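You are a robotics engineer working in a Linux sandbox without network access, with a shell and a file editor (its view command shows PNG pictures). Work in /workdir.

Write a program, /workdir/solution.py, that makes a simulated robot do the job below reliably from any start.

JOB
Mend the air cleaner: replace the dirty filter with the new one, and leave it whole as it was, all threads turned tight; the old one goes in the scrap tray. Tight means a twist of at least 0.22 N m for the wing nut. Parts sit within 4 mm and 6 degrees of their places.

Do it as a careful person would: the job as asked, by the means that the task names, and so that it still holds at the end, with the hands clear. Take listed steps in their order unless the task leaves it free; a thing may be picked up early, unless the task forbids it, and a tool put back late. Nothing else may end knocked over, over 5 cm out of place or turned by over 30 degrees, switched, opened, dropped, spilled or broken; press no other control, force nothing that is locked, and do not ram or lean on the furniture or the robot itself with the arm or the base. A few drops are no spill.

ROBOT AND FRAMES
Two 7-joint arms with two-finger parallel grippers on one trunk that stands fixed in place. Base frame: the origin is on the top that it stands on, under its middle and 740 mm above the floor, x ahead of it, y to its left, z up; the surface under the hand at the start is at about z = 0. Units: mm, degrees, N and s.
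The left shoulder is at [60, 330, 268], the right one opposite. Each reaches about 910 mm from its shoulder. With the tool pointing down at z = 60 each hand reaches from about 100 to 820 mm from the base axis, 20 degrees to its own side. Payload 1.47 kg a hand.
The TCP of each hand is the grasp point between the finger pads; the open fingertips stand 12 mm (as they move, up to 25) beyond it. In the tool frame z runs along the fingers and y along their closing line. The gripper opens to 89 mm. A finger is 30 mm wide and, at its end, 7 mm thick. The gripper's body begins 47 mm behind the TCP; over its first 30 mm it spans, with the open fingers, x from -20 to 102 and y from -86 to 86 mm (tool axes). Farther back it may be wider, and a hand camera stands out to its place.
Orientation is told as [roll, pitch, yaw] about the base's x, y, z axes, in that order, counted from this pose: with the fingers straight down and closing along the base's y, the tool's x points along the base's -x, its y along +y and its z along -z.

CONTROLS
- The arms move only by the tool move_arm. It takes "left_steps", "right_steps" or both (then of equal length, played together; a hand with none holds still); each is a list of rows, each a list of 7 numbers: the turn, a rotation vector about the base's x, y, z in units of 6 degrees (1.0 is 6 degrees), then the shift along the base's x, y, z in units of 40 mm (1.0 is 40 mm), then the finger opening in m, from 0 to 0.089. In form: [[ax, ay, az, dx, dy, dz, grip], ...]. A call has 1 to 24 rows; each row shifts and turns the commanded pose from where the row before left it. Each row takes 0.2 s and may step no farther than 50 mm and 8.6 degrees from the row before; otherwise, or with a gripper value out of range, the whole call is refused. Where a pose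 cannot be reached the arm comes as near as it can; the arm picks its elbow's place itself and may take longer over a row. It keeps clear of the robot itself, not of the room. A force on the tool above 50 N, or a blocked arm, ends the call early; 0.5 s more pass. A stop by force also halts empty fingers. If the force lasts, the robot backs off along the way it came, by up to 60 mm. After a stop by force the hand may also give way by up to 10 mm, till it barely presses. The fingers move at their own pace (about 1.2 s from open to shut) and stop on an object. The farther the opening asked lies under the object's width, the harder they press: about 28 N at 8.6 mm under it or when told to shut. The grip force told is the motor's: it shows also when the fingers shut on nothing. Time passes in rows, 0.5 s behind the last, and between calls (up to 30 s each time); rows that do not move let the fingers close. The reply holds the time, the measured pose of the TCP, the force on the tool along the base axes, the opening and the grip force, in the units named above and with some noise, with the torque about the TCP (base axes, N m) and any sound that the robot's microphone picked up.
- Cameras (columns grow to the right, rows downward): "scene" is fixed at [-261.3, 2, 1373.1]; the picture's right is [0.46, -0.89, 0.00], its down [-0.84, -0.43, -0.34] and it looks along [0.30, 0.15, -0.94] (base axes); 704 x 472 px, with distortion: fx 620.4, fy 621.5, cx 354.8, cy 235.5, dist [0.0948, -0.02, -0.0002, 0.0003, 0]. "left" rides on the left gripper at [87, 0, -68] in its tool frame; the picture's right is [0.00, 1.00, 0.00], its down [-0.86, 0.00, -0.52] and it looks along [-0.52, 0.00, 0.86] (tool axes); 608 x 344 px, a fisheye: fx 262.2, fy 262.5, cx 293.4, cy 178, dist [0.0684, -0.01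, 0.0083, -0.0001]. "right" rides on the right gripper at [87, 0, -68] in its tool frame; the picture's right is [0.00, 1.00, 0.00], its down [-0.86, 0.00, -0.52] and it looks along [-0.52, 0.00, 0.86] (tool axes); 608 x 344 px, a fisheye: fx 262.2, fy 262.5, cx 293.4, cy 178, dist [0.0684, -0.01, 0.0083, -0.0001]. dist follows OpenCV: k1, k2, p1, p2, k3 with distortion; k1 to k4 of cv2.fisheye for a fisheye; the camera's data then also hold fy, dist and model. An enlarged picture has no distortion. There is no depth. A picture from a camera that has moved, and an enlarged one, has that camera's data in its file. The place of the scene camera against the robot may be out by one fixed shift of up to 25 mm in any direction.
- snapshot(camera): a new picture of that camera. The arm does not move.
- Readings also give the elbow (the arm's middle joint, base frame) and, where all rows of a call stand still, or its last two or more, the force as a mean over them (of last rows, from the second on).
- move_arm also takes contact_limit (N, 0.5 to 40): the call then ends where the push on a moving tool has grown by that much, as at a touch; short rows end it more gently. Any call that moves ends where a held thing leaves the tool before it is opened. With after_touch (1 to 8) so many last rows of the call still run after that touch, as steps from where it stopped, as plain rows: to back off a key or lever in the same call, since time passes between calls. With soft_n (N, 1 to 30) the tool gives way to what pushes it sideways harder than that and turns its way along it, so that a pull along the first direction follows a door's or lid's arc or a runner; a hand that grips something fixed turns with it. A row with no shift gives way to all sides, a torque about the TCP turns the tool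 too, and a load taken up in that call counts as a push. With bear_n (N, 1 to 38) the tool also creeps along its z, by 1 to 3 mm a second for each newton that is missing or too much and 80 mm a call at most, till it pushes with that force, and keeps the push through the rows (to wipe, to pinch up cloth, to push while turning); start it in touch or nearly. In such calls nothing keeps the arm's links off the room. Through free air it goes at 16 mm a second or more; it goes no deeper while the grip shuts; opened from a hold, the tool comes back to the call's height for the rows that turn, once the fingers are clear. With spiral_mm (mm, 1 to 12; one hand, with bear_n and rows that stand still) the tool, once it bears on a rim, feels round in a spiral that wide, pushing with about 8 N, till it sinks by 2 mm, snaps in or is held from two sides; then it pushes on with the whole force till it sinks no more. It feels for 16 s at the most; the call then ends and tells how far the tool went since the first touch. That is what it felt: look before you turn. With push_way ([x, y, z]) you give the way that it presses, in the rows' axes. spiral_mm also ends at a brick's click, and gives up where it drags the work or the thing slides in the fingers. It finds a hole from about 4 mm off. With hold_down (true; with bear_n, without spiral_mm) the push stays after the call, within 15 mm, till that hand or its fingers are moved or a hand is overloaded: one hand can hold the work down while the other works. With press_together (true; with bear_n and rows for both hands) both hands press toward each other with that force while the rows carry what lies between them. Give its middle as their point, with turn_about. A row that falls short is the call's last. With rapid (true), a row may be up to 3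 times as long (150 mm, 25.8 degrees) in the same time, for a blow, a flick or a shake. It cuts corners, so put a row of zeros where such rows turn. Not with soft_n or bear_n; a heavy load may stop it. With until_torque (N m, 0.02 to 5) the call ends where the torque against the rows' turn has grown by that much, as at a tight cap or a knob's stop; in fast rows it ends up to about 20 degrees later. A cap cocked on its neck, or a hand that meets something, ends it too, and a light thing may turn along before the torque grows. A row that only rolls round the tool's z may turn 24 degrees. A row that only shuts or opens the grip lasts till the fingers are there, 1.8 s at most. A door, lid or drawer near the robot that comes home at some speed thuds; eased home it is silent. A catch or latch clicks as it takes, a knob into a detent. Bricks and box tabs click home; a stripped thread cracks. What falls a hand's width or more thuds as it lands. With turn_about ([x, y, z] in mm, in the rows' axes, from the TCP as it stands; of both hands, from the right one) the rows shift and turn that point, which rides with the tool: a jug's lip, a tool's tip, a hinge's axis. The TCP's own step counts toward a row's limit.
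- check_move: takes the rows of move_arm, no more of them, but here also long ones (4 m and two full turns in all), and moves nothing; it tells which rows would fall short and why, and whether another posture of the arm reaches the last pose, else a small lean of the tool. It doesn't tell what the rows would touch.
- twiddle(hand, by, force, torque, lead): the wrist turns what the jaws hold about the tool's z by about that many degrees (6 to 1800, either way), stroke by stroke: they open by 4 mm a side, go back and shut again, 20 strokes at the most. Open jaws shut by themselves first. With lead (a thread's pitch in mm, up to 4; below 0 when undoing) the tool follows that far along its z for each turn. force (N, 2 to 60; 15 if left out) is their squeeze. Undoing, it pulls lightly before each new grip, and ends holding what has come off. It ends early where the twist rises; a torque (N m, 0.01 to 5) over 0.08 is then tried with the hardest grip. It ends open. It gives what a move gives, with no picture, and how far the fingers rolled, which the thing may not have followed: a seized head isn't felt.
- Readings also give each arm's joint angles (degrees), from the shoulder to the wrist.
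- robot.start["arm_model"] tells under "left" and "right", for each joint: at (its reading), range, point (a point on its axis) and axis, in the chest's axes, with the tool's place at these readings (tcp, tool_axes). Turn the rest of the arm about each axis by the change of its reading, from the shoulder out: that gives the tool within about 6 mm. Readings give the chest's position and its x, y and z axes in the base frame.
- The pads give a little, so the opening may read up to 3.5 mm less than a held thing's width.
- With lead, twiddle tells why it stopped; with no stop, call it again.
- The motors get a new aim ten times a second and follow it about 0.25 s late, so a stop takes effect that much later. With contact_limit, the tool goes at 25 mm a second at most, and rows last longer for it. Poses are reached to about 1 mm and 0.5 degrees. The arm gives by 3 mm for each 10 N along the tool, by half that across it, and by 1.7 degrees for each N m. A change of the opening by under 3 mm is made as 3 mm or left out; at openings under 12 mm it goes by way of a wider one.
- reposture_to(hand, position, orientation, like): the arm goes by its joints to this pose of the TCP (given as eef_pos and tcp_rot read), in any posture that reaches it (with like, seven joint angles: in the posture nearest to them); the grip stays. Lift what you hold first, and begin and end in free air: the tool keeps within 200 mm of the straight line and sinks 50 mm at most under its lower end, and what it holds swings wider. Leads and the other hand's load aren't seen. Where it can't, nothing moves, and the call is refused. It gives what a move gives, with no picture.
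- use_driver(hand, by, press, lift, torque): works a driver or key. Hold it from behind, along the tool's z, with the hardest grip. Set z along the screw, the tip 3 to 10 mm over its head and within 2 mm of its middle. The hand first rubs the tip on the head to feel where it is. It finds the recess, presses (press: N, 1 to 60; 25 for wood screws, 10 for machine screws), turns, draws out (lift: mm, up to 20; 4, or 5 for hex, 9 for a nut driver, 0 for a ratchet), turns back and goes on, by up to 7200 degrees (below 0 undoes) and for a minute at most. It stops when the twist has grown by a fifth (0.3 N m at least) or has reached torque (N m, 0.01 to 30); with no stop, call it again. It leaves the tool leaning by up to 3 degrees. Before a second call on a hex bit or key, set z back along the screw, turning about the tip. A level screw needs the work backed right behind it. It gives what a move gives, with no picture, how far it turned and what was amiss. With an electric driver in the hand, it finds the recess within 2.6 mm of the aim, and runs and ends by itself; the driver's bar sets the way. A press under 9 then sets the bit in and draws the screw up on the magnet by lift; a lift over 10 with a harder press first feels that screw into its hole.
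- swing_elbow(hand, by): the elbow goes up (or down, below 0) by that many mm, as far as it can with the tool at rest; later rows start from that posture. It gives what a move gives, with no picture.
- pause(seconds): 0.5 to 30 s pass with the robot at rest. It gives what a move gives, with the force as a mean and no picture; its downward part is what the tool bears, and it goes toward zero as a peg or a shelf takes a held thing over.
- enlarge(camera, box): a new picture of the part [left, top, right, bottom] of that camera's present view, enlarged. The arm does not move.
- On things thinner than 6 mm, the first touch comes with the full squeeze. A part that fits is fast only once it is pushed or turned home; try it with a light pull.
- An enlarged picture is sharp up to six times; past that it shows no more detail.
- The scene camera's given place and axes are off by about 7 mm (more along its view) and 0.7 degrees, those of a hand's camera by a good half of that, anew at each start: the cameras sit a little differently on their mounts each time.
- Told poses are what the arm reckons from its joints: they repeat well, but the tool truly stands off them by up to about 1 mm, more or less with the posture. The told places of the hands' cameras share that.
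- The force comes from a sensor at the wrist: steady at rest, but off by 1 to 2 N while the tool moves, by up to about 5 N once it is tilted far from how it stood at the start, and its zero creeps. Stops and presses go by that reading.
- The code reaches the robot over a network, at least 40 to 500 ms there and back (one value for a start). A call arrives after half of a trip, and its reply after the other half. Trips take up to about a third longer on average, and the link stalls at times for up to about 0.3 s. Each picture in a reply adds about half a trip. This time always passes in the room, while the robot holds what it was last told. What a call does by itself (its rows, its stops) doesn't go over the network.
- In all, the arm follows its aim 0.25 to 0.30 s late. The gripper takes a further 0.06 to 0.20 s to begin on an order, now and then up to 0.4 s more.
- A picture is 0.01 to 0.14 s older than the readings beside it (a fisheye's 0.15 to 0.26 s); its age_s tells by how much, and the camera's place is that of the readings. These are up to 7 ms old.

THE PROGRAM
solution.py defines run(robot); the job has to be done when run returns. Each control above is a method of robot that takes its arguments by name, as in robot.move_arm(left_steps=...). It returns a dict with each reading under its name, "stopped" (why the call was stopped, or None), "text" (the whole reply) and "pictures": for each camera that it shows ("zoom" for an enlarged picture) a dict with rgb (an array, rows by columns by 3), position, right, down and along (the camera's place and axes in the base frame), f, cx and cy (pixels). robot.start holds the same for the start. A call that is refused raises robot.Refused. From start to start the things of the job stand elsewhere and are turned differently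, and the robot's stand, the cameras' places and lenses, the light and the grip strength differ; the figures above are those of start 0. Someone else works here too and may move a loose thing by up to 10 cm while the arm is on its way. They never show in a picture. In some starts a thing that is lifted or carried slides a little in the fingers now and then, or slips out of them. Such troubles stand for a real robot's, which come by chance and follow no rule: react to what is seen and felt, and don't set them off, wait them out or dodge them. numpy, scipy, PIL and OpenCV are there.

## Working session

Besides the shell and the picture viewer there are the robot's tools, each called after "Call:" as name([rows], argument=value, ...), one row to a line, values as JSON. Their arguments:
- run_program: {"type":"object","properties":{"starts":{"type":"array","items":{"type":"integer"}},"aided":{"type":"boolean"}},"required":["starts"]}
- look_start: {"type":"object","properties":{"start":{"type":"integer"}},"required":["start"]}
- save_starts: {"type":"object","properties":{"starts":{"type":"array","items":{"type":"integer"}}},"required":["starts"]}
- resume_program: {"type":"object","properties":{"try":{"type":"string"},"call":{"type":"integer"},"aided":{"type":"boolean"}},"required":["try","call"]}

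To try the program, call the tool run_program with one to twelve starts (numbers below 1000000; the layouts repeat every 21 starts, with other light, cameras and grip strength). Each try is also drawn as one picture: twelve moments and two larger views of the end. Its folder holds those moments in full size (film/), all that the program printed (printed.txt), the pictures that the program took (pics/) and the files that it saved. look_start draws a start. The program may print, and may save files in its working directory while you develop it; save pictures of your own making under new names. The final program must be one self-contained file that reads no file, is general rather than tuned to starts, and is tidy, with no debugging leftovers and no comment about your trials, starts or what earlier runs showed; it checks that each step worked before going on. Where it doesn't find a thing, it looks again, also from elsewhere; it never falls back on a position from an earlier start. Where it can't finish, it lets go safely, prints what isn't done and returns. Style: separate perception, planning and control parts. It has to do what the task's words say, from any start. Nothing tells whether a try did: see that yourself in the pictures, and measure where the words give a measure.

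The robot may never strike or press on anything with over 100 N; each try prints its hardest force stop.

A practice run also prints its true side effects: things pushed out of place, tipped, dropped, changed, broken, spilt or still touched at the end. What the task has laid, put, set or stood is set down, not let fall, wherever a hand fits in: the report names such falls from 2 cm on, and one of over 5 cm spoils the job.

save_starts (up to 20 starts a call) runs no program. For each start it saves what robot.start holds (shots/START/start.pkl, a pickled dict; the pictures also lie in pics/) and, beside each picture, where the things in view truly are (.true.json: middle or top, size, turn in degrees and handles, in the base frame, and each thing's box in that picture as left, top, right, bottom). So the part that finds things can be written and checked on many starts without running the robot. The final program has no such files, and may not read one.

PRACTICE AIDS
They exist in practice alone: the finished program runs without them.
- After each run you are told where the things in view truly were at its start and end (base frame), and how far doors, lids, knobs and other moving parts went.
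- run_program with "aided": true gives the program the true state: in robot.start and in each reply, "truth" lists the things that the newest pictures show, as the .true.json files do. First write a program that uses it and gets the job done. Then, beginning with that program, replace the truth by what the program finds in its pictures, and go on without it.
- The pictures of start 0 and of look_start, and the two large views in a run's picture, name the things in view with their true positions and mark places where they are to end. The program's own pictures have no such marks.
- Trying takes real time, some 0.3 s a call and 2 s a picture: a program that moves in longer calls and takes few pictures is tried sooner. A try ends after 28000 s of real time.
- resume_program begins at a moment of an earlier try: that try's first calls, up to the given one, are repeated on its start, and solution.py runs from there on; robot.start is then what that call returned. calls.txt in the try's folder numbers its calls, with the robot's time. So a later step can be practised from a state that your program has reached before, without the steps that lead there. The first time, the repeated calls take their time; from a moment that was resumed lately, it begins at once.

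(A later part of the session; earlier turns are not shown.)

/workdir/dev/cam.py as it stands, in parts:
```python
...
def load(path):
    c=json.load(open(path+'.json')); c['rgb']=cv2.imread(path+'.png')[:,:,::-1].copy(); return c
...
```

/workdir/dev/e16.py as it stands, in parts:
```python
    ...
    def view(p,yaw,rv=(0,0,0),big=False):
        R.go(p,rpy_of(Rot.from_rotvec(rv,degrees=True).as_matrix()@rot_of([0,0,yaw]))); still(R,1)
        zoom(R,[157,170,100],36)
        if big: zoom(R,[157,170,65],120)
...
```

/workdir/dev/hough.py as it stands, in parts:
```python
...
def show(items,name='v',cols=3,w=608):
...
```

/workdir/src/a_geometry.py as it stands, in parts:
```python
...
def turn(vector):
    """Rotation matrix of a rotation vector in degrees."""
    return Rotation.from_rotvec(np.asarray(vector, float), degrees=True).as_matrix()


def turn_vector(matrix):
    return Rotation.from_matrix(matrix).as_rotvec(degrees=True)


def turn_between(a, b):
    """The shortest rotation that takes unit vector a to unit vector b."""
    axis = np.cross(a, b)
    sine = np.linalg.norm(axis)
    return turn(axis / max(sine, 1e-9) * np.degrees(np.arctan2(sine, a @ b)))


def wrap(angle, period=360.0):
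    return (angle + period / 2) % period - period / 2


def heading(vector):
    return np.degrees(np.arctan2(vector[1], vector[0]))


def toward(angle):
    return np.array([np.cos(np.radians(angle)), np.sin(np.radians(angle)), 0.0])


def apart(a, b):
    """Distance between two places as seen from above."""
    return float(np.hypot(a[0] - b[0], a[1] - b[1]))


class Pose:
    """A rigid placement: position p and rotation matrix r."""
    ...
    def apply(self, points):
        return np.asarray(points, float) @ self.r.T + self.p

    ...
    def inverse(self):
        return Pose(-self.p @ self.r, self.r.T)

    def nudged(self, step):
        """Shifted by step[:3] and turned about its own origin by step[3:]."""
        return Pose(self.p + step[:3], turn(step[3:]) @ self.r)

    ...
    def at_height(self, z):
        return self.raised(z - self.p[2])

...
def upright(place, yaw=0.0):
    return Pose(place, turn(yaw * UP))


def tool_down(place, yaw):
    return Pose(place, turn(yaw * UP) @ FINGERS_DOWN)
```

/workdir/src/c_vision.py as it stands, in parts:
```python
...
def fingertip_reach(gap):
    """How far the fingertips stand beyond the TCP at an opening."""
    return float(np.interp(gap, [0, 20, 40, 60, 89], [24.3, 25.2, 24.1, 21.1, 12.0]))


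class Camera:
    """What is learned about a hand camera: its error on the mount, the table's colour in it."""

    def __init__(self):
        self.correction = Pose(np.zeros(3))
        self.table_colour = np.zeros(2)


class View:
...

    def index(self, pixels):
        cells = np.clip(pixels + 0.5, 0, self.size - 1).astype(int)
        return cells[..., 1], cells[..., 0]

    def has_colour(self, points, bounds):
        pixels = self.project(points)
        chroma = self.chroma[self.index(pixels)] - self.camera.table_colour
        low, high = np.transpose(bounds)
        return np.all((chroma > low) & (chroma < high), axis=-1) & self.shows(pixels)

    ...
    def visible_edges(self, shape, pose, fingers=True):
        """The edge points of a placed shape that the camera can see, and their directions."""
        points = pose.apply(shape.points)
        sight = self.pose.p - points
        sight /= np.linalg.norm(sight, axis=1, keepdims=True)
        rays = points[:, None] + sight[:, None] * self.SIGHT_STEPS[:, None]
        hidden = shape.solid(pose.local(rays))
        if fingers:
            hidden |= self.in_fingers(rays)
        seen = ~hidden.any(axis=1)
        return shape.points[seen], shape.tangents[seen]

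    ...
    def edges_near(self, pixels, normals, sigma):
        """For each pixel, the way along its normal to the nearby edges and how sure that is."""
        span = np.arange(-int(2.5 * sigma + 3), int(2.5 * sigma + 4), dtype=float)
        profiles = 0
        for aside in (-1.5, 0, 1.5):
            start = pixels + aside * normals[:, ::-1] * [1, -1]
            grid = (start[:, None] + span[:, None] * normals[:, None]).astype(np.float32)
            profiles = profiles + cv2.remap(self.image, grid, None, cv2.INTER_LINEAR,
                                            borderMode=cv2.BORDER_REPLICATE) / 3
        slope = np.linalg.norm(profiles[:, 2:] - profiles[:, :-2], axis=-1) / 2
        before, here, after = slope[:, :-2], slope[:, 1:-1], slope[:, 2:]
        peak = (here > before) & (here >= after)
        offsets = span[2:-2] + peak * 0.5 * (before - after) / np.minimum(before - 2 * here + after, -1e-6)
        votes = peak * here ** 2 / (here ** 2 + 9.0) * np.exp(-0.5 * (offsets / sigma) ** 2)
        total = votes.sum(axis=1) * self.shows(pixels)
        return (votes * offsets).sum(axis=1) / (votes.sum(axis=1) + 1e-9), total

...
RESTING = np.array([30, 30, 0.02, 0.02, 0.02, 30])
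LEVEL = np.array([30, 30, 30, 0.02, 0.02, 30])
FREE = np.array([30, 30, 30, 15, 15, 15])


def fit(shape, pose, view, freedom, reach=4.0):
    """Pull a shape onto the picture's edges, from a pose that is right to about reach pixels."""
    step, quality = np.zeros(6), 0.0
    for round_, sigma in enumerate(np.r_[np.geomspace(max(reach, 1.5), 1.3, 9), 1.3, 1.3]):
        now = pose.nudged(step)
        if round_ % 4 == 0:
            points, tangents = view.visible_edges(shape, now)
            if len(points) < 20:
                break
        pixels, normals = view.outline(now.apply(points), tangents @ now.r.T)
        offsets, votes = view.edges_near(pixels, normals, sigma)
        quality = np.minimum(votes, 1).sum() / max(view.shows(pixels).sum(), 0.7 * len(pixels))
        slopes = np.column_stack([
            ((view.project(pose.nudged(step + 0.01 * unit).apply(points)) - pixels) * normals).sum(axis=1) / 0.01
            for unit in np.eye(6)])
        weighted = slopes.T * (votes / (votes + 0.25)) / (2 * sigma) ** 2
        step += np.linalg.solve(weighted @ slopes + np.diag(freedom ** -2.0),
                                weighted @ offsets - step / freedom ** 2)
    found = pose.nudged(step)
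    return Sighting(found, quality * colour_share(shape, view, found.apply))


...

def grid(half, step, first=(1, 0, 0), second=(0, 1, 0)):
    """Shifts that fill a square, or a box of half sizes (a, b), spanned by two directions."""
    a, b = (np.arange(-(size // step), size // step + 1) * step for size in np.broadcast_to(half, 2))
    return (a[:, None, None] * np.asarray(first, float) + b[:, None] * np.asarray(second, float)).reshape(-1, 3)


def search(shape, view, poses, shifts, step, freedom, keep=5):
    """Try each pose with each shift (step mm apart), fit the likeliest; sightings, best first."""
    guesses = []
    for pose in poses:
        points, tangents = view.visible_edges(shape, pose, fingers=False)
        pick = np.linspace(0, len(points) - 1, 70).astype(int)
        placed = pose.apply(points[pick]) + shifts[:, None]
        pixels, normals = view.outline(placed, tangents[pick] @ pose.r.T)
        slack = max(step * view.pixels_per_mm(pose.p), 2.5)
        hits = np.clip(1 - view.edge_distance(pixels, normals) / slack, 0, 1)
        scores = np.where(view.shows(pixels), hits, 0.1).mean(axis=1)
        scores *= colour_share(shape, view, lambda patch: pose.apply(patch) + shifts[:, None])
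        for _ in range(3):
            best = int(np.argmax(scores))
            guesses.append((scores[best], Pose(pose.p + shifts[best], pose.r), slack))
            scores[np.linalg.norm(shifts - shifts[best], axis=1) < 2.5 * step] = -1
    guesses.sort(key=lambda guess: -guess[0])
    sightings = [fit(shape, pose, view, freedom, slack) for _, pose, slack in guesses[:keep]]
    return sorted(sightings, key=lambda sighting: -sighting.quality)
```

```bash
cd /workdir; cut -c1-260 runs/013_start0/printed.txt | head -70; ls runs/018_start0/pics | head -8; head -12 runs/018_start0/calls.txt | cut -c1-200
```

```text
right t 390.4 pos [157.5, 169.7, 97.3] rot [0.1, 0.0, 180.0] F [0.4, 0.4, -0.2] T [-0.05, 0.06, 0.0] gap 64.1 0.0 q [60.5, 18.2, 19.4, 117.8, -8.4, 45.3, 85.0]   
right t 391.7 pos [157.1, 168.9, 156.9] rot [0.0, 0.0, 180.0] F [0.2, 0.3, -0.5] T [-0.04, 0.03, 0.0] gap 64.1 0.2 q [59.5, 12.4, 20.6, 114.7, -5.4, 53.8, 82.9]   
right t 394.6 pos [300.3, -99.1, 160.2] rot [-0.1, -0.1, 179.9] F [0.2, 0.2, -0.1] T [-0.04, 0.04, -0.01] gap 44.1 0.0 q [41.3, -21.6, 2.4, 150.1, 1.3, 51.4, 42.7]   
right t 397.1 pos [341.8, -339.8, 69.9] rot [0.0, 0.0, 180.0] F [0.3, 0.5, -0.5] T [-0.07, 0.05, 0.0] gap 44.1 0.1 q [19.6, -20.3, -24.9, 165.6, -15.3, 33.9, 8.9]   
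right t 399.5 pos [341.9, -338.1, 27.0] rot [0.2, 0.0, 180.0] F [0.3, 0.4, -0.2] T [-0.05, 0.05, 0.01] gap 44.1 0.1 q [22.2, -9.0, -26.7, 166.9, -11.6, 21.5, 6.6]   
right t 401.4 pos [341.8, -338.1, 27.1] rot [0.2, 0.1, 180.0] F [0.3, 0.3, -0.1] T [-0.05, 0.05, 0.01] gap 24.9 28.1 q [22.1, -9.0, -26.7, 166.9, -11.6, 21.5, 6.6]   
zoom [230, 178, 359, 307] 4.33 times; it has an f, cx and cy of its own
    {'name': 'sealing washer', 'centre': [342.0, -338.0, 5.0], 'size': [26.0, 26.0, 9.0], 'yaw': -90.0, 'tilt': 1, 'foot_top_z': [0.0, 9.0]}
right t 403.1 pos [341.2, -338.3, 147.3] rot [0.2, 0.1, 180.0] F [0.1, 0.1, -0.5] T [0.0, 0.01, -0.01] gap 24.9 28.1 q [19.9, -34.6, -22.0, 159.9, -15.6, 53.6, 10.9]   
right t 406.1 pos [230.1, 0.7, 149.7] rot [-0.1, -0.1, 180.0] F [0.0, 0.4, -0.4] T [-0.04, 0.0, 0.0] gap 24.9 27.8 q [45.9, -13.0, 16.6, 143.9, 5.1, 48.7, 58.8]   
right t 407.3 pos [230.1, 0.3, 150.2] rot [-0.1, -0.1, 179.9] F [0.0, 0.3, -0.5] T [-0.03, 0.0, 0.0] gap 24.9 27.5 q [58.7, -12.6, 3.9, 144.0, 1.3, 48.6, 61.7]   
   elbow [49.9, -338.8, 564.9]
right t 409.4 pos [156.8, 169.7, 138.9] rot [0.0, -0.1, 180.0] F [0.1, 0.2, -0.5] T [-0.01, 0.02, 0.01] gap 24.9 28.2 q [66.1, 13.6, 13.7, 115.7, -4.0, 51.1, 81.9]   
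zoom [232, 166, 353, 287] 4.72 times; it has an f, cx and cy of its own
    {'name': 'sealing washer', 'centre': [156.0, 170.0, 117.0], 'size': [26.0, 26.0, 9.0], 'yaw': -90.0, 'tilt': 1, 'foot_top_z': [112.0, 121.0]}
right t 412.2 pos [157.2, 169.3, 128.0] rot [0.0, -0.1, 180.0] F [0.3, 0.2, -0.4] T [-0.03, 0.05, 0.0] gap 24.9 27.9 q [66.0, 14.5, 13.6, 116.5, -4.3, 49.4, 82.1] STOP stopped in row 10 (right hand): the force on the tool changed by as much as was asked; the c
right t 413.5 pos [157.2, 169.5, 128.4] rot [0.0, -0.1, 180.0] F [0.2, 0.3, -0.2] T [-0.04, 0.01, 0.0] gap 24.9 28.1 q [66.0, 14.5, 13.6, 116.5, -4.3, 49.4, 82.1]   
zoom [233, 162, 351, 280] 4.88 times; it has an f, cx and cy of its own
    {'name': 'sealing washer', 'centre': [156.0, 170.0, 106.0], 'size': [26.0, 26.0, 9.0], 'yaw': -90.0, 'tilt': 1, 'foot_top_z': [101.0, 111.0]}
right t 415.0 pos [157.2, 169.5, 128.3] rot [0.0, -0.1, 180.0] F [0.1, 0.4, -0.3] T [-0.04, 0.03, 0.0] gap 40.0 0.1 q [66.0, 14.5, 13.6, 116.5, -4.3, 49.4, 82.1]   
right t 416.1 pos [156.9, 168.9, 168.5] rot [-0.1, -0.1, 179.9] F [-0.1, 0.1, -0.5] T [-0.01, -0.01, -0.01] gap 40.0 0.2 q [65.6, 11.0, 14.2, 113.9, -3.1, 55.3, 81.3]   
right t 419.0 pos [299.9, -99.4, 159.1] rot [0.0, 0.1, -179.9] F [0.2, 0.2, -0.6] T [-0.02, 0.03, 0.0] gap 62.1 0.0 q [49.0, -21.7, -5.0, 150.4, -2.5, 51.2, 45.8]   
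right t 422.1 pos [339.3, -268.1, 70.1] rot [-0.1, 0.2, -88.9] F [0.2, 0.2, -0.3] T [-0.02, 0.04, 0.0] gap 62.1 0.0 q [49.0, -22.6, -41.8, 164.2, -25.6, 35.8, -60.5]   
right t 424.4 pos [340.7, -268.7, 28.6] rot [0.1, -0.4, -89.1] F [-0.2, 0.0, -0.1] T [0.02, -0.01, 0.0] gap 62.1 0.0 q [53.8, -10.3, -46.4, 165.5, -20.4, 22.9, -64.1]   
right t 426.4 pos [340.6, -268.7, 28.6] rot [0.1, -0.4, -89.1] F [-0.2, 0.0, 0.2] T [0.0, 0.0, 0.0] gap 45.5 27.3 q [53.7, -10.3, -46.3, 165.5, -20.5, 22.9, -64.0]   
zoom [216, 170, 367, 321] 3.61 times; it has an f, cx and cy of its own
    {'name': 'wing nut', 'centre': [341.0, -269.0, 12.0], 'size': [46.0, 14.0, 24.0], 'yaw': -179.0, 'tilt': 1, 'foot_top_z': [0.0, 24.0]}
right t 428.1 pos [339.7, -269.0, 148.3] rot [0.1, -0.4, -89.0] F [0.0, -0.1, -0.5] T [0.01, 0.02, 0.0] gap 45.5 27.5 q [47.3, -37.2, -34.9, 158.3, -25.1, 56.3, -58.1]   
right t 430.9 pos [229.9, 0.4, 150.6] rot [0.2, 0.4, -19.9] F [0.4, 0.2, -0.5] T [-0.01, 0.06, 0.0] gap 45.5 27.2 q [88.2, -14.1, -25.3, 144.0, -7.4, 48.8, -91.7]   
right t 432.4 pos [229.7, 0.1, 149.7] rot [0.1, -0.1, -0.1] F [0.3, 0.2, -0.3] T [-0.02, 0.04, 0.0] gap 45.5 28.1 q [62.0, -12.7, 0.8, 144.2, 0.2, 48.4, -117.2]   
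   elbow [53.0, -341.1, 565.0]
right t 434.6 pos [156.6, 170.7, 145.1] rot [0.0, 0.0, 0.3] F [0.1, 0.1, -0.3] T [0.0, 0.02, 0.0] gap 45.5 27.4 q [69.2, 13.1, 10.5, 115.1, -3.0, 52.1, -99.0]   
zoom [223, 153, 360, 291] 4.14 times; it has an f, cx and cy of its own
    {'name': 'wing nut', 'centre': [156.0, 171.0, 128.0], 'size': [46.0, 14.0, 24.0], 'yaw': -89.0, 'tilt': 1, 'foot_top_z': [116.0, 141.0]}
000_left.json
000_left.png
000_right.json
000_right.png
000_scene.json
000_scene.png
003_right.json
003_right.png
1 2.8 s reposture_to
2 4.3 s move_arm
3 4.4 s snapshot
4 7.6 s move_arm
5 7.8 s snapshot
6 10.9 s move_arm
7 11.1 s snapshot
8 13.2 s move_arm
9 14.7 s move_arm
10 15.5 s move_arm
11 15.7 s enlarge
12 15.9 s enlarge
```

```bash
cd /workdir; cat > src/b_shapes.py <<'EOF'
# ======================================================================================
# Perception: what the things look like
# ======================================================================================

class Shape:
    """A thing in its own frame, with the origin under its middle.

    lines are its sharp edges, skin is a cloud of points over its surface, and solid tells
    which points it hides.  colour bounds log(red/green) and log(green/blue) at the patch
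    points, counted from the table's colour so that the light and the camera's cast drop
    out.  period is the turn after which it looks the same, or None if it is round.
    """

    def __init__(self, name, lines, skin, solid=None, patch=None, colour=None, period=None):
        self.name, self.skin, self.solid = name, skin, solid
        self.patch, self.colour, self.period = patch, colour, period
        spacing = sum(length_along(line)[-1] for line in lines) / 600
        points, ahead = (np.vstack([spread(line, spacing, 24, lead) for line in lines]) for lead in (0.01, 0.02))
        self.points, self.tangents = points, (ahead - points) / 0.01
        self.radius = float(np.hypot(points[:, 0], points[:, 1]).max())
        self.height = float(points[:, 2].max())

    def middle(self, pose):
        return pose.apply(UP * self.height / 2)


def length_along(line):
    return np.r_[0, np.cumsum(np.linalg.norm(np.diff(line, axis=0), axis=1))]


def spread(line, spacing, least=2, lead=0.0):
    """Points at even steps along a polyline."""
    along = length_along(line)
    marks = np.linspace(0, along[-1], max(int(along[-1] / spacing), least), endpoint=False) + lead
    return np.column_stack([np.interp(marks, along, column) for column in np.transpose(line)])


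def ring(radius, z, count=180):
    angles = np.linspace(0, 2 * np.pi, count + 1)
    return np.column_stack([radius * np.cos(angles), radius * np.sin(angles), np.full(count + 1, z)])


def grid(half, step, first=(1, 0, 0), second=(0, 1, 0)):
    """Points that fill a square, or a box of half sizes (a, b), spanned by two directions."""
    a, b = (np.arange(-(size // step), size // step + 1) * step for size in np.broadcast_to(half, 2))
    return (a[:, None, None] * np.asarray(first, float) + b[:, None] * np.asarray(second, float)).reshape(-1, 3)


def region(polygon, per_mm=5):
    """A test of whether points (a, b) lie in a polygon of the positive quadrant."""
    corners = np.round(np.array(polygon) * per_mm).astype(np.int32) + 1
    mask = np.zeros(corners.max(axis=0)[::-1] + 2, np.uint8)
    mask = cv2.erode(cv2.fillPoly(mask, [corners], 1), np.ones((3, 3), np.uint8)) > 0

    def inside(a, b):
        rows = np.clip(b * per_mm + 1.5, 0, mask.shape[0] - 1).astype(int)
        return mask[rows, np.clip(a * per_mm + 1.5, 0, mask.shape[1] - 1).astype(int)]
    return inside


def lathe(profile):
    """The skin and the solid of a body turned from a closed profile of (radius, height)."""
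    inside = region(profile)
    circles = [*profile, *spread([*profile, profile[0]], 4)]
    skin = np.vstack([ring(radius, z, int(1.6 * radius) + 4) for radius, z in circles])
    return skin, lambda p: inside(np.hypot(p[..., 0], p[..., 1]), p[..., 2])


def make_pan():
    profile = [(0, 0), (0, STUD_TOP), (3, STUD_TOP), (3, 25), (42.5, 25), (42.5, 15), (92.5, 15), (92.5, 59),
               (95.5, 59), (95.5, 0)]
    return Shape("pan", [ring(92.5, 59), ring(95.5, 59)], *lathe(profile))


def make_filter(name, colour):
    rings = [ring(r, z) for r, z in ((70, 50), (47.5, 50), (70, 46), (47.5, 46), (70, 0))]
    return Shape(name, rings, *lathe([(47.5, 0), (70, 0), (70, 50), (47.5, 50)]), ring(59, 50, 16), colour)


def make_lid():
    edges = [(4, 31), (22, 31), (24, 29), (77.2, 14), (96.8, 13), (99.8, 9.5), (99.8, 0)]
    profile = edges[:3] + [(24, 13), (96.8, 13), (99.8, 9.5), (99.8, 0), (4, 0)]
    return Shape("lid", [ring(r, z) for r, z in edges], *lathe(profile), ring(60, 14, 16),
                 ((-0.5, -0.1), (-0.7, -0.18)))


def make_washer():
    edges = [(3.5, 7.4), (5, 9), (13.75, 8.7), (13.9, 0)]
    profile = [(3.5, 0), (3.5, 7.4), (5, 9), (13.5, 9), (13.9, 8.4), (13.9, 0)]
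    return Shape("washer", [ring(r, z) for r, z in edges], *lathe(profile), ring(9.5, 9, 8),
                 ((0.3, 2.0), (-0.2, 0.5)))


def make_nut():
    """The wings stand along x."""
    wing = np.array([(7.6, 2.7), (12, 3.4), (22.2, 11.9), (22.7, 13), (22.75, 21.6), (21, 23.8),
                     (15.2, 23.9), (6, 11.8)])
    lines = [ring(3.3, 12), ring(7.5, 12), ring(7.8, 0.3)]
    for side in (-1, 1):
        lines += [np.column_stack([side * wing[:, 0], np.full(len(wing), y), wing[:, 1]]) for y in (-1.9, 1.9)]
    in_wing, (_, in_hub) = region(wing), lathe([(3.35, 0), (7.7, 0), (7.5, 12), (3.35, 12)])

    def solid(p):
        return in_hub(p) | (np.abs(p[..., 1]) < 1.8) & in_wing(np.abs(p[..., 0]), p[..., 2])
    return Shape("wing nut", lines, np.vstack([spread(line, 2) for line in lines]), solid, period=180)


def make_tray():
    corner = ring(15, 40, 40)
    rim = np.vstack([corner[10 * k:10 * k + 11] + toward(45 + 90 * k) * 90 * np.sqrt(2) for k in range(4)])
    outline = np.vstack([rim, rim[:1]])
    skin = np.vstack([spread(outline, 3), spread(outline * [0.96, 0.96, 1], 3), grid(96, 4) + TRAY_FLOOR * UP])
    return Shape("scrap tray", [outline], skin, None, rim[::3] * [0.88, 0.88, 0.6],
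                 ((0.25, 2.0), (-0.6, 0.0)), period=90)


def make_leaflet():
    """A card folded like a roof; the printed side looks along -x."""
    face = np.array([(-96, -210, 0), (-96, 210, 0), (53, 210, 263), (53, -210, 263), (-96, -210, 0)], float)
    skin = grid((96, 212), 4)
    skin[:, 2] = np.interp(skin[:, 0], [-96, 53, 96], [0, 263, 0])
    border = [(149 * k - 96, y, 263 * k) for k in (0.05, 0.35, 0.65) for y in (-195, -100, 0, 100, 195)]
    return Shape("leaflet", [face], skin, None, np.array(border), ((-0.4, -0.05), (-0.6, -0.12)), period=360)


STUD_TOP = 105.0
TRAY_FLOOR = 4.0
NEW_FILTER = make_filter("new filter", ((0.3, 2.0), (0.1, 3.0)))
DIRTY_FILTER = make_filter("dirty filter", ((-0.12, 0.28), (-0.3, 0.25)))
PAN, LID, WASHER, NUT = make_pan(), make_lid(), make_washer(), make_nut()
TRAY, LEAFLET = make_tray(), make_leaflet()

# Height of each part's underside in the whole cleaner.
SEAT = {NEW_FILTER: 15.0, DIRTY_FILTER: 15.0, LID: 55.2, WASHER: 86.0, NUT: 94.9}


EOF
python3 - <<'EOF'
s=open('/workdir/src/c_vision.py').read()
a=s.index('class Camera:'); b=s.index('    def index(self, pixels):')
new='''class Lens:
    """The mapping from a camera's own frame to a picture's pixels."""

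    def __init__(self, picture):
        self.focal = np.array([picture["f"], picture.get("fy", picture["f"])])
        self.centre = np.array([picture["cx"], picture["cy"]])
        self.fisheye = picture["dist"] if picture.get("model") == "fisheye" else None
        self.size = np.array(np.shape(picture["rgb"])[1::-1])

    def project(self, local):
        if self.fisheye is None:
            return self.centre + self.focal * local[..., :2] / np.maximum(local[..., 2:], 1e-3)
        off_axis = np.maximum(np.hypot(local[..., 0], local[..., 1]), 1e-9)
        angle = np.minimum(np.arctan2(off_axis, local[..., 2]), 1.5)
        bent = angle * np.polyval([*self.fisheye[::-1], 1.0], angle ** 2)
        return self.centre + self.focal * local[..., :2] * (bent / off_axis)[..., None]

    def shows(self, pixels):
        inside = np.all((pixels > 3) & (pixels < self.size - 4), axis=-1)
        if self.fisheye is not None:
            inside &= np.linalg.norm((pixels - self.centre) / self.focal, axis=-1) < 1.1
        return inside


def told_pose(picture):
    axes = np.column_stack([picture["right"], picture["down"], picture["along"]])
    return Pose(picture["position"], Rotation.from_matrix(axes).as_matrix())


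class Camera:
    """A hand camera with what is learned about it: its error on the mount, the table's colour."""

    def __init__(self, picture, tool):
        self.lens, self.mount = Lens(picture), tool.inverse() @ told_pose(picture)
        self.correction = Pose(np.zeros(3))
        self.calibrated = False
        self.table_colour = np.array([0.2, 0.35])

    def box_around(self, point, half, tool):
        """The part of the picture that shows half mm round a point, or None if that is most of it."""
        local = (tool @ self.mount @ self.correction).local(point)
        radius = max(self.lens.focal[0] * np.arctan(half / np.linalg.norm(local)), 45)
        if radius > 150:
            return None
        middle = np.clip(self.lens.project(local), radius, self.lens.size - 1 - radius)
        return [int(edge) for edge in (*middle - radius, *middle + radius)]

    def learn_table_colour(self, views):
        """Take the middle one of the wooden tones in the views."""
        chroma = np.vstack([view.chroma[::3, ::3].reshape(-1, 2) for view in views])
        wooden = np.all((chroma > [0.0, 0.2]) & (chroma < [0.45, 0.65]), axis=1)
        if wooden.mean() > 0.03:
            self.table_colour = np.median(chroma[wooden], axis=0)

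    def calibrate(self, shape, guess, views):
        """Find the error on the mount from views of a level thing at a known height.

        Gives the thing's pose, or None and no change if the views do not agree on one.
        """
        before, step = self.correction, np.zeros(6)
        sightings = [examine(shape, guess, view, 25) for view in views]
        for _ in range(3):
            seen = [view.pose.local(sighting.pose.p) for view, sighting in zip(views, sightings)]

            def misses(unknowns):
                correction, place = Pose(np.zeros(3)).nudged(unknowns[:6]), [*unknowns[6:], guess.p[2]]
                gaps = [(view.told @ correction).apply(point) - place for view, point in zip(views, seen)]
                return np.r_[np.ravel(gaps), 0.3 * unknowns[:6] / [4, 4, 4, 0.4, 0.4, 0.4]]
            solution = least_squares(misses, np.r_[step, guess.p[:2]])
            step, guess = solution.x[:6], upright([*solution.x[6:], guess.p[2]])
            self.correction = Pose(np.zeros(3)).nudged(step)
            sightings = [fit(shape, guess, view, LEVEL) for view in views]
        self.calibrated = all(sighting.quality > SURE and np.linalg.norm(sighting.pose.p - guess.p) < 1.5
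                              for sighting in sightings)
        if not self.calibrated:
            self.correction = before
        return guess if self.calibrated else None


class View:
    """A picture, with the camera and the hand as they stood when it was taken."""

    DIRECTIONS = 8
    SIGHT_STEPS = np.r_[0.8:12:0.8, 12:60:2, 60:200:5]

    def __init__(self, picture, camera, tool, gap):
        self.camera, self.tool, self.gap = camera, tool, gap
        self.lens, self.told = Lens(picture), told_pose(picture)
        rgb = cv2.GaussianBlur(np.asarray(picture["rgb"], np.float32), (0, 0), 1.0)
        self.image = 150 * ((rgb + 4) / np.percentile(rgb + 4, 70)) ** 0.7
        self.chroma = -np.diff(np.log(rgb + 4), axis=2)
        self._edge_distance = None

    @property
    def pose(self):
        return self.told @ self.camera.correction

    def project(self, points):
        return self.lens.project(self.pose.local(points))

    def pixels_per_mm(self, point):
        return self.lens.focal[0] / np.linalg.norm(point - self.pose.p)

'''
s=s[:a]+new+s[b:]
s=s.replace('self.size - 1).astype','self.lens.size - 1).astype').replace('& self.shows(pixels)','& self.lens.shows(pixels)').replace('* self.shows(pixels)','* self.lens.shows(pixels)').replace('view.shows(','view.lens.shows(')
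s=s.replace('hidden = shape.solid(pose.local(rays))','hidden = shape.solid(pose.local(rays)) if shape.solid else np.zeros(rays.shape[:2], bool)')
a=s.index('def grid(half'); b=s.index('def search(')
s=s[:a]+s[b:]
s=s.replace('''            grid = (start[:, None] + span[:, None] * normals[:, None]).astype(np.float32)
            profiles = profiles + cv2.remap(self.image, grid,''','''            across = (start[:, None] + span[:, None] * normals[:, None]).astype(np.float32)
            profiles = profiles + cv2.remap(self.image, across,''')
s=s.replace('''FREE = np.array([30, 30, 30, 15, 15, 15])
''','''FREE = np.array([30, 30, 30, 15, 15, 15])

# Qualities from which a sighting is worth a closer look, and from which it is believed.
LIKELY, SURE = 0.3, 0.42
''')
s=s.rstrip()+'''


def turned(shape, pose, step):
    """The pose turned about the vertical in steps, through all that the shape can show."""
    return [pose.nudged(np.r_[0, 0, 0, 0, 0, yaw]) for yaw in np.arange(0, shape.period or step, step)]


def level_if_it_fits(shape, sighting, view):
    """Fit tilt and height too, and keep the tilt only where the picture insists on it."""
    free = fit(shape, sighting.pose, view, FREE, 5)
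    middle = shape.middle(free.pose)
    straight = Pose(middle - UP * shape.height / 2, turn_between(free.pose.axis, UP) @ free.pose.r)
    level = max((fit(shape, pose, view, LEVEL) for pose in (straight, upright(sighting.pose.p, heading(straight.r[:, 0])))),
                key=lambda other: other.quality)
    return free if free.pose.tilt > 2 and free.quality > level.quality + 0.06 else level


def examine(shape, guess, view, half=14):
    """The best sighting of a thing that lies within half mm of a guess."""
    step = max(shape.radius / 30, 1.5)
    best = search(shape, view, turned(shape, guess, 10), grid(half, step), step, LEVEL)[0]
    return level_if_it_fits(shape, best, view)


def examine_held(shape, guess, view):
    """The best sighting of a thing in the fingers, where it may have slid or swung between the pads."""
    across, closing, along = view.tool.r.T
    pads = view.tool.apply(15 * UP)
    swings = [Pose(pads + turn(angle * closing) @ (guess.p - pads), turn(angle * closing) @ guess.r)
              for angle in (0, -10, 10, -20, 20)]
    sightings = search(shape, view, swings, grid(12, 1.5, across, along), 1.5, FREE)
    best = max([fit(shape, guess, view, FREE, 6), *sightings], key=lambda sighting: sighting.quality)
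    return level_if_it_fits(shape, best, view)


def sweep(shape, view, poses, shifts, step):
    """Sightings, best first, among those of the shifted poses whose middle the view shows."""
    shifts = shifts[view.lens.shows(view.project(shape.middle(poses[0]) + shifts))]
    return search(shape, view, poses, shifts, step, RESTING) if len(shifts) else []


'''
open('/workdir/src/c_vision.py','w').write(s)
EOF
cat > src/d_planning.py <<'EOF'
# ======================================================================================
# Planning
# ======================================================================================

class Arm:
    """The reach of one arm, in polar terms about its base.

    A polar pose is (azimuth, radius, z, twist, lean about x, lean about y).  The twist is
    the hand's turn against the arm, 0 with the camera on the far side.
    """

    AZIMUTH, RADIUS, Z, TWIST = range(4)
    NEAREST, FARTHEST, MOST_TWIST = 200.0, 780.0, 155.0

    def __init__(self, readings, side):
        model = readings["arm_model"][side]
        chest = Pose(readings["chest position"], np.transpose(readings["chest axes"]))
        self.zero, self.limits = np.array(model["at"]), np.transpose(model["range"])
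        self.pivots, self.axes = chest.apply(model["point"]), model["axis"] @ chest.r.T
        self.tool = chest @ Pose(model["tcp"], Rotation.from_matrix(np.transpose(model["tool_axes"])).as_matrix())
        self.base = self.pivots[0] * [1, 1, 0]

    def forward(self, joints):
        pose = self.tool
        for pivot, rotation in zip(self.pivots[::-1], turn(self.axes * (joints - self.zero)[:, None])[::-1]):
            pose = Pose(pivot - rotation @ pivot, rotation) @ pose
        return pose

    def posture(self, pose, swivel=0.0):
        """Joint angles for a pose with the elbow up and the upper arm swivelled by so much."""
        azimuth, _, _, twist = self.polar(pose)[:4]
        sign = np.sign(self.axes[0, 2])
        seed = np.clip([sign * azimuth, -10, swivel, 130, 0, 55, -sign * twist], *self.limits * 0.99)

        def misses(joints):
            reached = self.forward(joints)
            return np.r_[reached.p - pose.p, 5 * turn_vector(reached.r @ pose.r.T), joints[2] - swivel]
        return least_squares(misses, seed, bounds=self.limits, max_nfev=40).x

    def polar(self, pose):
        lean = turn_between(-UP, pose.axis)
        azimuth = heading(pose.p - self.base)
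        twist = wrap(heading(lean.T @ pose.r[:, 0]) - azimuth)
        return np.array([azimuth, apart(pose.p, self.base), pose.p[2], twist, *turn_vector(lean)[:2]])

    def pose(self, azimuth, radius, z, twist, lean_x=0.0, lean_y=0.0):
        down = tool_down(self.base + radius * toward(azimuth) + z * UP, twist + azimuth - 180)
        return down.nudged(np.r_[0, 0, 0, lean_x, lean_y, 0])

    def over(self, place, z, twist):
        """The pose straight over a place, or as near to that as the arm reaches with ease."""
        radius = np.clip(apart(place, self.base), self.NEAREST + 40, self.FARTHEST - 100)
        return self.pose(heading(place - self.base), radius, z, twist)


class Grip:
    """How a part is taken: where the TCP stands in its frame, the opening before, the gap after."""

    def __init__(self, radius, height, opening, gap, yaws=range(0, 360, 10)):
        self.opening, self.gap = opening, gap
        sides = {radius, -radius}
        self.tools = [tool_down(side * toward(yaw + 90) + height * UP, yaw) for yaw in yaws for side in sides]


FILTER_WALL = Grip(57.5, 48, 35, 24)
NUT_TIPS, NUT_FLATS = Grip(0, 27.5, 58, 45.8, (90, 270)), Grip(0, 28.5, 58, 14.5, (0, 180))
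GRIPS = {NEW_FILTER: FILTER_WALL, DIRTY_FILTER: FILTER_WALL, LID: Grip(0, 42.5, 62, 48),
         WASHER: Grip(0, 27, 42, 25), NUT: NUT_TIPS}


def bulk(gap, load=None, hold=None):
    """Points over the underside of the hand and of what it holds, in the tool's frame."""
    tip = fingertip_reach(gap)
    finger = [(0, 0), (7, 0), (12, 17), (17, 40), (29, 52), (42, 59)]
    parts = [[(x, side * (gap / 2 + out), tip - back) for x in (-15, -5, 5, 15) for side in (-1, 1) for out, back in finger],
             grid((42, 21), 10.5) + [60, 0, -47], grid((20, 70), 10) - 60 * UP, ring(55, -77, 30), ring(80, -170, 40)]
    if load is not None:
        disc = grid(load.radius, 12)
        disc = np.vstack([disc[np.linalg.norm(disc, axis=1) < load.radius], ring(load.radius, 0, 48)])
        parts += [hold.apply(disc), hold.apply(disc + load.height * UP)]
    return np.vstack(parts)


class Layout:
    """What is known to stand where, and where the table was seen bare."""

    CELL, CORNER, SIZE = 2.0, np.array([-300.0, -700.0]), (600, 850)
    POST_RADIUS = 68.0

    def __init__(self, posts):
        self.posts = np.array(posts)
        self.things = {}
        self.floor = grid((450, 750), 10) + [300, 150, 0]
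        self.bare = np.zeros(len(self.floor), bool)

    def note_bare(self, view):
        self.bare |= view.has_colour(self.floor, ((-0.08, 0.08), (-0.1, 0.1)))

    def room(self):
        """For each floor point, the radius of the bare table round it."""
        bare = cv2.medianBlur(np.uint8(self.bare).reshape(91, 151), 3)
        return 10 * cv2.distanceTransform(np.pad(bare, 1), cv2.DIST_L2, 5)[1:-1, 1:-1].ravel()

    def relief(self, margin, without=None):
        """A function that gives the height of the tallest thing within margin of points."""
        def cells(points):
            index = np.clip((points[..., :2] - self.CORNER) / self.CELL + 0.5, 0, np.subtract(self.SIZE, 1))
            return tuple(np.moveaxis(index.astype(int), -1, 0))
        heights = np.zeros(self.SIZE, np.float32)
        for shape, pose in self.things.items():
            if shape is not without:
                skin = pose.apply(shape.skin)
                np.maximum.at(heights, cells(skin), skin[:, 2])
        width = 2 * int(round(margin / self.CELL)) + 1
        heights = cv2.dilate(heights, cv2.getStructuringElement(cv2.MORPH_ELLIPSE, (width, width)))
        return lambda points: heights[cells(points)]

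    def crowding(self, points):
        """How far points come within a finger's breadth of the robot's posts."""
        nearest = np.linalg.norm(points[..., None, :2] - self.posts[:, :2], axis=-1).min()
        return max(self.POST_RADIUS + 15 - nearest, 0)

    def overhang(self, points):
        """How far points stand out over the far sides of the table, where a wall may be."""
        table = self.floor[self.room() > 15]
        return np.maximum(points[..., :2] - table[:, :2].max(axis=0), 0).max(axis=-1) if len(table) else 0 * points[..., 0]


def best_tool_pose(arm, layout, poses, body, now, without=None):
    """Of some tool poses, the one that leaves the hand most room and is easiest to reach, or None."""
    polar = np.array([arm.polar(pose) for pose in poses])
    radius, twist = polar[:, Arm.RADIUS], polar[:, Arm.TWIST]
    points = np.array([pose.apply(body) for pose in poses])
    cost = (0.03 * np.abs(radius - 380) + np.maximum(245 - radius, 0) + 0.03 * np.abs(twist - arm.polar(now)[Arm.TWIST])
            + 0.3 * np.maximum(np.abs(twist) - 105, 0) + 0.3 * layout.overhang(points).max(axis=1)
            + [2 * layout.crowding(cloud) for cloud in points])
    for margin, price in ((2, 1000), (6, 60), (14, 20), (28, 6)):
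        cost += price * np.any(layout.relief(margin, without)(points) > points[..., 2] + 1, axis=1)
    cost += 1000 * ((radius < Arm.NEAREST) | (radius > Arm.FARTHEST) | (np.abs(twist) > Arm.MOST_TWIST))
    return poses[int(np.argmin(cost))] if cost.min() < 1000 else None


def lowest_clear(pose, body, relief):
    """The lowest TCP height over a pose's place at which the body stays above the relief."""
    points = pose.apply(body)
    return pose.p[2] + float((relief(points) - points[:, 2]).max())


def plan_route(arm, layout, start, goal, body, headroom):
    """Poses that swing the hand about its base to a goal, no higher than it takes to clear everything."""
    first, last = arm.polar(start), arm.polar(goal)
    change = np.abs(last - first)
    count = int(max(change[Arm.AZIMUTH] / 3, change[Arm.RADIUS] / 20, change[Arm.TWIST:].max() / 6)) + 2
    share = np.linspace(0, 1, count)
    relief, routes = layout.relief(14), []
    for bulge in (0, -50, 50, -100, 100, -160) if count > 6 else (0,):
        way = first + share[:, None] * (last - first)
        way[:, Arm.RADIUS] += bulge * np.sin(np.pi * share)
        if bulge and way[:, Arm.RADIUS].min() < min(first[Arm.RADIUS], last[Arm.RADIUS], 240) - 1:
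            continue
        poses = [arm.pose(*polar) for polar in way]
        needed = np.array([lowest_clear(pose, body, relief) + headroom for pose in poses])
        needed[[0, -1]] = np.maximum(needed[[0, -1]], [start.p[2], goal.p[2]])
        along = length_along(np.array([pose.p[:2] for pose in poses]))
        heights = np.maximum((needed - np.abs(along[:, None] - along)).max(axis=1), min(start.p[2], goal.p[2]))
        cost = heights.mean() + 0.1 * along[-1] + 5 * max(layout.crowding(pose.apply(body)) for pose in poses)
        routes.append((cost, [pose.at_height(z) for pose, z in zip(poses, heights)] + [goal]))
    return min(routes, key=lambda route: route[0])[1]


def choose_parking(arm, layout, parts):
    """Roomy places on the bare table for some parts, the biggest first; None if there are none."""
    floor, room, places = layout.floor, layout.room(), {}
    radius = np.linalg.norm(floor - arm.base, axis=1)
    way = np.linalg.norm(floor - layout.things[PAN].p, axis=1)
    for margin in (40, 70, 100):
        room = np.where(layout.relief(margin)(floor) > 0.8 * margin + 30, np.minimum(room, margin), room)
    for part in sorted(parts, key=lambda shape: -shape.radius):
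        spare = np.where((radius > 260) & (radius < 620), room - part.radius, -1)
        best = int(np.argmax(np.minimum(spare, 55) - 0.02 * way))
        if spare[best] < 0:
            return None
        places[part] = floor[best]
        room = np.minimum(room, np.linalg.norm(floor - floor[best], axis=1) - part.radius)
    return places


EOF
cat > src/e_control.py <<'EOF'
# ======================================================================================
# Control: one hand
# ======================================================================================

class Setback(Exception):
    """A step went wrong in a way that another try may mend."""


class Failure(Exception):
    """The job cannot be finished."""


class Link:
    """The robot's controls and its latest readings."""

    def __init__(self, robot):
        self.robot, self.readings = robot, dict(robot.start)

    def call(self, control, **arguments):
        try:
            reply = getattr(self.robot, control)(**arguments)
        except self.robot.Refused as reason:
            raise Setback(f"the robot refused {control}: {reason}") from reason
        self.readings.update(reply)
        return reply


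class Hand:
    """An arm with its gripper and camera.

    aim is the pose last commanded, load the part in the fingers and hold that part's pose in
    the tool's frame.
    """

    ROWS_PER_CALL = 24

    def __init__(self, link, side):
        self.link, self.side = link, side
        self.arm = Arm(link.readings, side)
        self.camera = Camera(link.readings["pictures"][side], self.pose)
        self.aim, self.opening = self.pose, 0.0 if self.reading("gripper_force") > 10 else self.gap
        self.load = self.hold = None

    def reading(self, name):
        return self.link.readings[f"{self.side}_{name}"]

    @property
    def pose(self):
        turned_by = Rotation.from_euler("xyz", self.reading("tcp_rot"), degrees=True).as_matrix()
        return Pose(self.reading("eef_pos"), turned_by @ FINGERS_DOWN)

    @property
    def gap(self):
        return self.reading("finger_gap")

    @property
    def twist(self):
        return self.arm.polar(self.aim)[Arm.TWIST]

    @property
    def body(self):
        return bulk(self.gap, self.load, self.hold)

    @property
    def load_pose(self):
        return self.pose @ self.hold

    def play(self, steps, **options):
        """Run steps of (shift, turn), one to a row; tells whether the robot ended them early."""
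        for first in range(0, len(steps), self.ROWS_PER_CALL):
            batch = np.array(steps[first:first + self.ROWS_PER_CALL], float)
            rows = np.column_stack([batch[:, 3:] / 6, batch[:, :3] / 40, np.full(len(batch), self.opening / 1000)])
            stopped = self.link.call("move_arm", **{f"{self.side}_steps": rows.tolist()}, **options)["stopped"]
            for step in batch:
                self.aim = self.aim.nudged(step)
            astray = self.aim.inverse() @ self.pose
            if stopped or np.linalg.norm(astray.p) > 1.2 or np.linalg.norm(turn_vector(astray.r)) > 1:
                self.aim = self.pose
            if self.load is not None and self.gap < GRIPS[self.load].gap - 12:
                raise Setback(f"the {self.load.name} left the fingers")
            if stopped:
                return True
        return False

    def follow(self, poses, step=35.0, **options):
        steps, start = [], self.aim
        for goal in poses:
            change = np.r_[goal.p - start.p, turn_vector(goal.r @ start.r.T)]
            rows = max(np.linalg.norm(change[:3]) / step, np.linalg.norm(change[3:]) / 8)
            if np.abs(change).max() > 0.05:
                steps += [change / np.ceil(rows)] * int(np.ceil(rows))
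                start = goal
        return self.play(steps, **options)

    def move(self, goal, step=35.0):
        """Go straight to a pose through free air."""
        if self.follow([goal], step) or np.linalg.norm(self.pose.p - goal.p) > 5:
            raise Setback(f"the {self.side} hand did not get where it was sent")

    def feel(self, goal, step=1.5, force=3.0):
        """Go slowly toward a pose; tells whether a touch ended the way."""
        return self.follow([goal], step, contact_limit=force)

    def settle(self, goal):
        """Go to a pose close by and take out what the joints' friction leaves of the way."""
        self.move(goal, 15)
        for _ in range(3):
            miss = goal.p - self.pose.p
            if np.hypot(*miss[:2]) < 0.25:
                break
            self.play([np.r_[miss, 0, 0, 0]])

    def roll(self, angle, rate=22.5, **options):
        """Turn about the fingers' direction, anticlockwise from above for a positive angle."""
        rows = max(int(np.ceil(abs(angle) / rate)), 1)
        return self.play([np.r_[0, 0, 0, -self.aim.axis * angle / rows]] * rows, **options)

    def stand(self, rows=3, **options):
        return self.play([np.zeros(6)] * rows, **options)

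    def set_opening(self, opening):
        if abs(opening - self.opening) > 1:
            self.opening = opening
            self.stand(1)

    def let_go(self, opening):
        self.load = self.hold = None
        self.set_opening(opening)

    def straighten(self, slack=35.0):
        """Bring a swivelled elbow back up, in hops short enough for the tool to stay near its place."""
        for _ in range(8):
            swivel = self.reading("joint angles")[2]
            if abs(swivel) < slack:
                return
            slack, pose = 12.0, self.aim
            like = self.arm.posture(pose, swivel - np.clip(swivel, -25, 25))
            angles = Rotation.from_matrix(pose.r @ FINGERS_DOWN).as_euler("xyz", degrees=True)
            try:
                self.link.call("reposture_to", hand=self.side, position=pose.p.tolist(),
                               orientation=angles.tolist(), like=like.tolist())
            except Setback:
                return

    def look(self, point=None, half=None):
        """A view from the hand's camera, enlarged round a point if one is given."""
        self.link.call("pause", seconds=0.5)
        box = None if point is None else self.camera.box_around(point, half, self.pose)
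        if box is None:
            picture = self.link.call("snapshot", camera=self.side)["pictures"][self.side]
        else:
            picture = self.link.call("enlarge", camera=self.side, box=box)["pictures"]["zoom"]
        return View(picture, self.camera, self.pose, self.gap)


EOF
```

```text
(no output)
```

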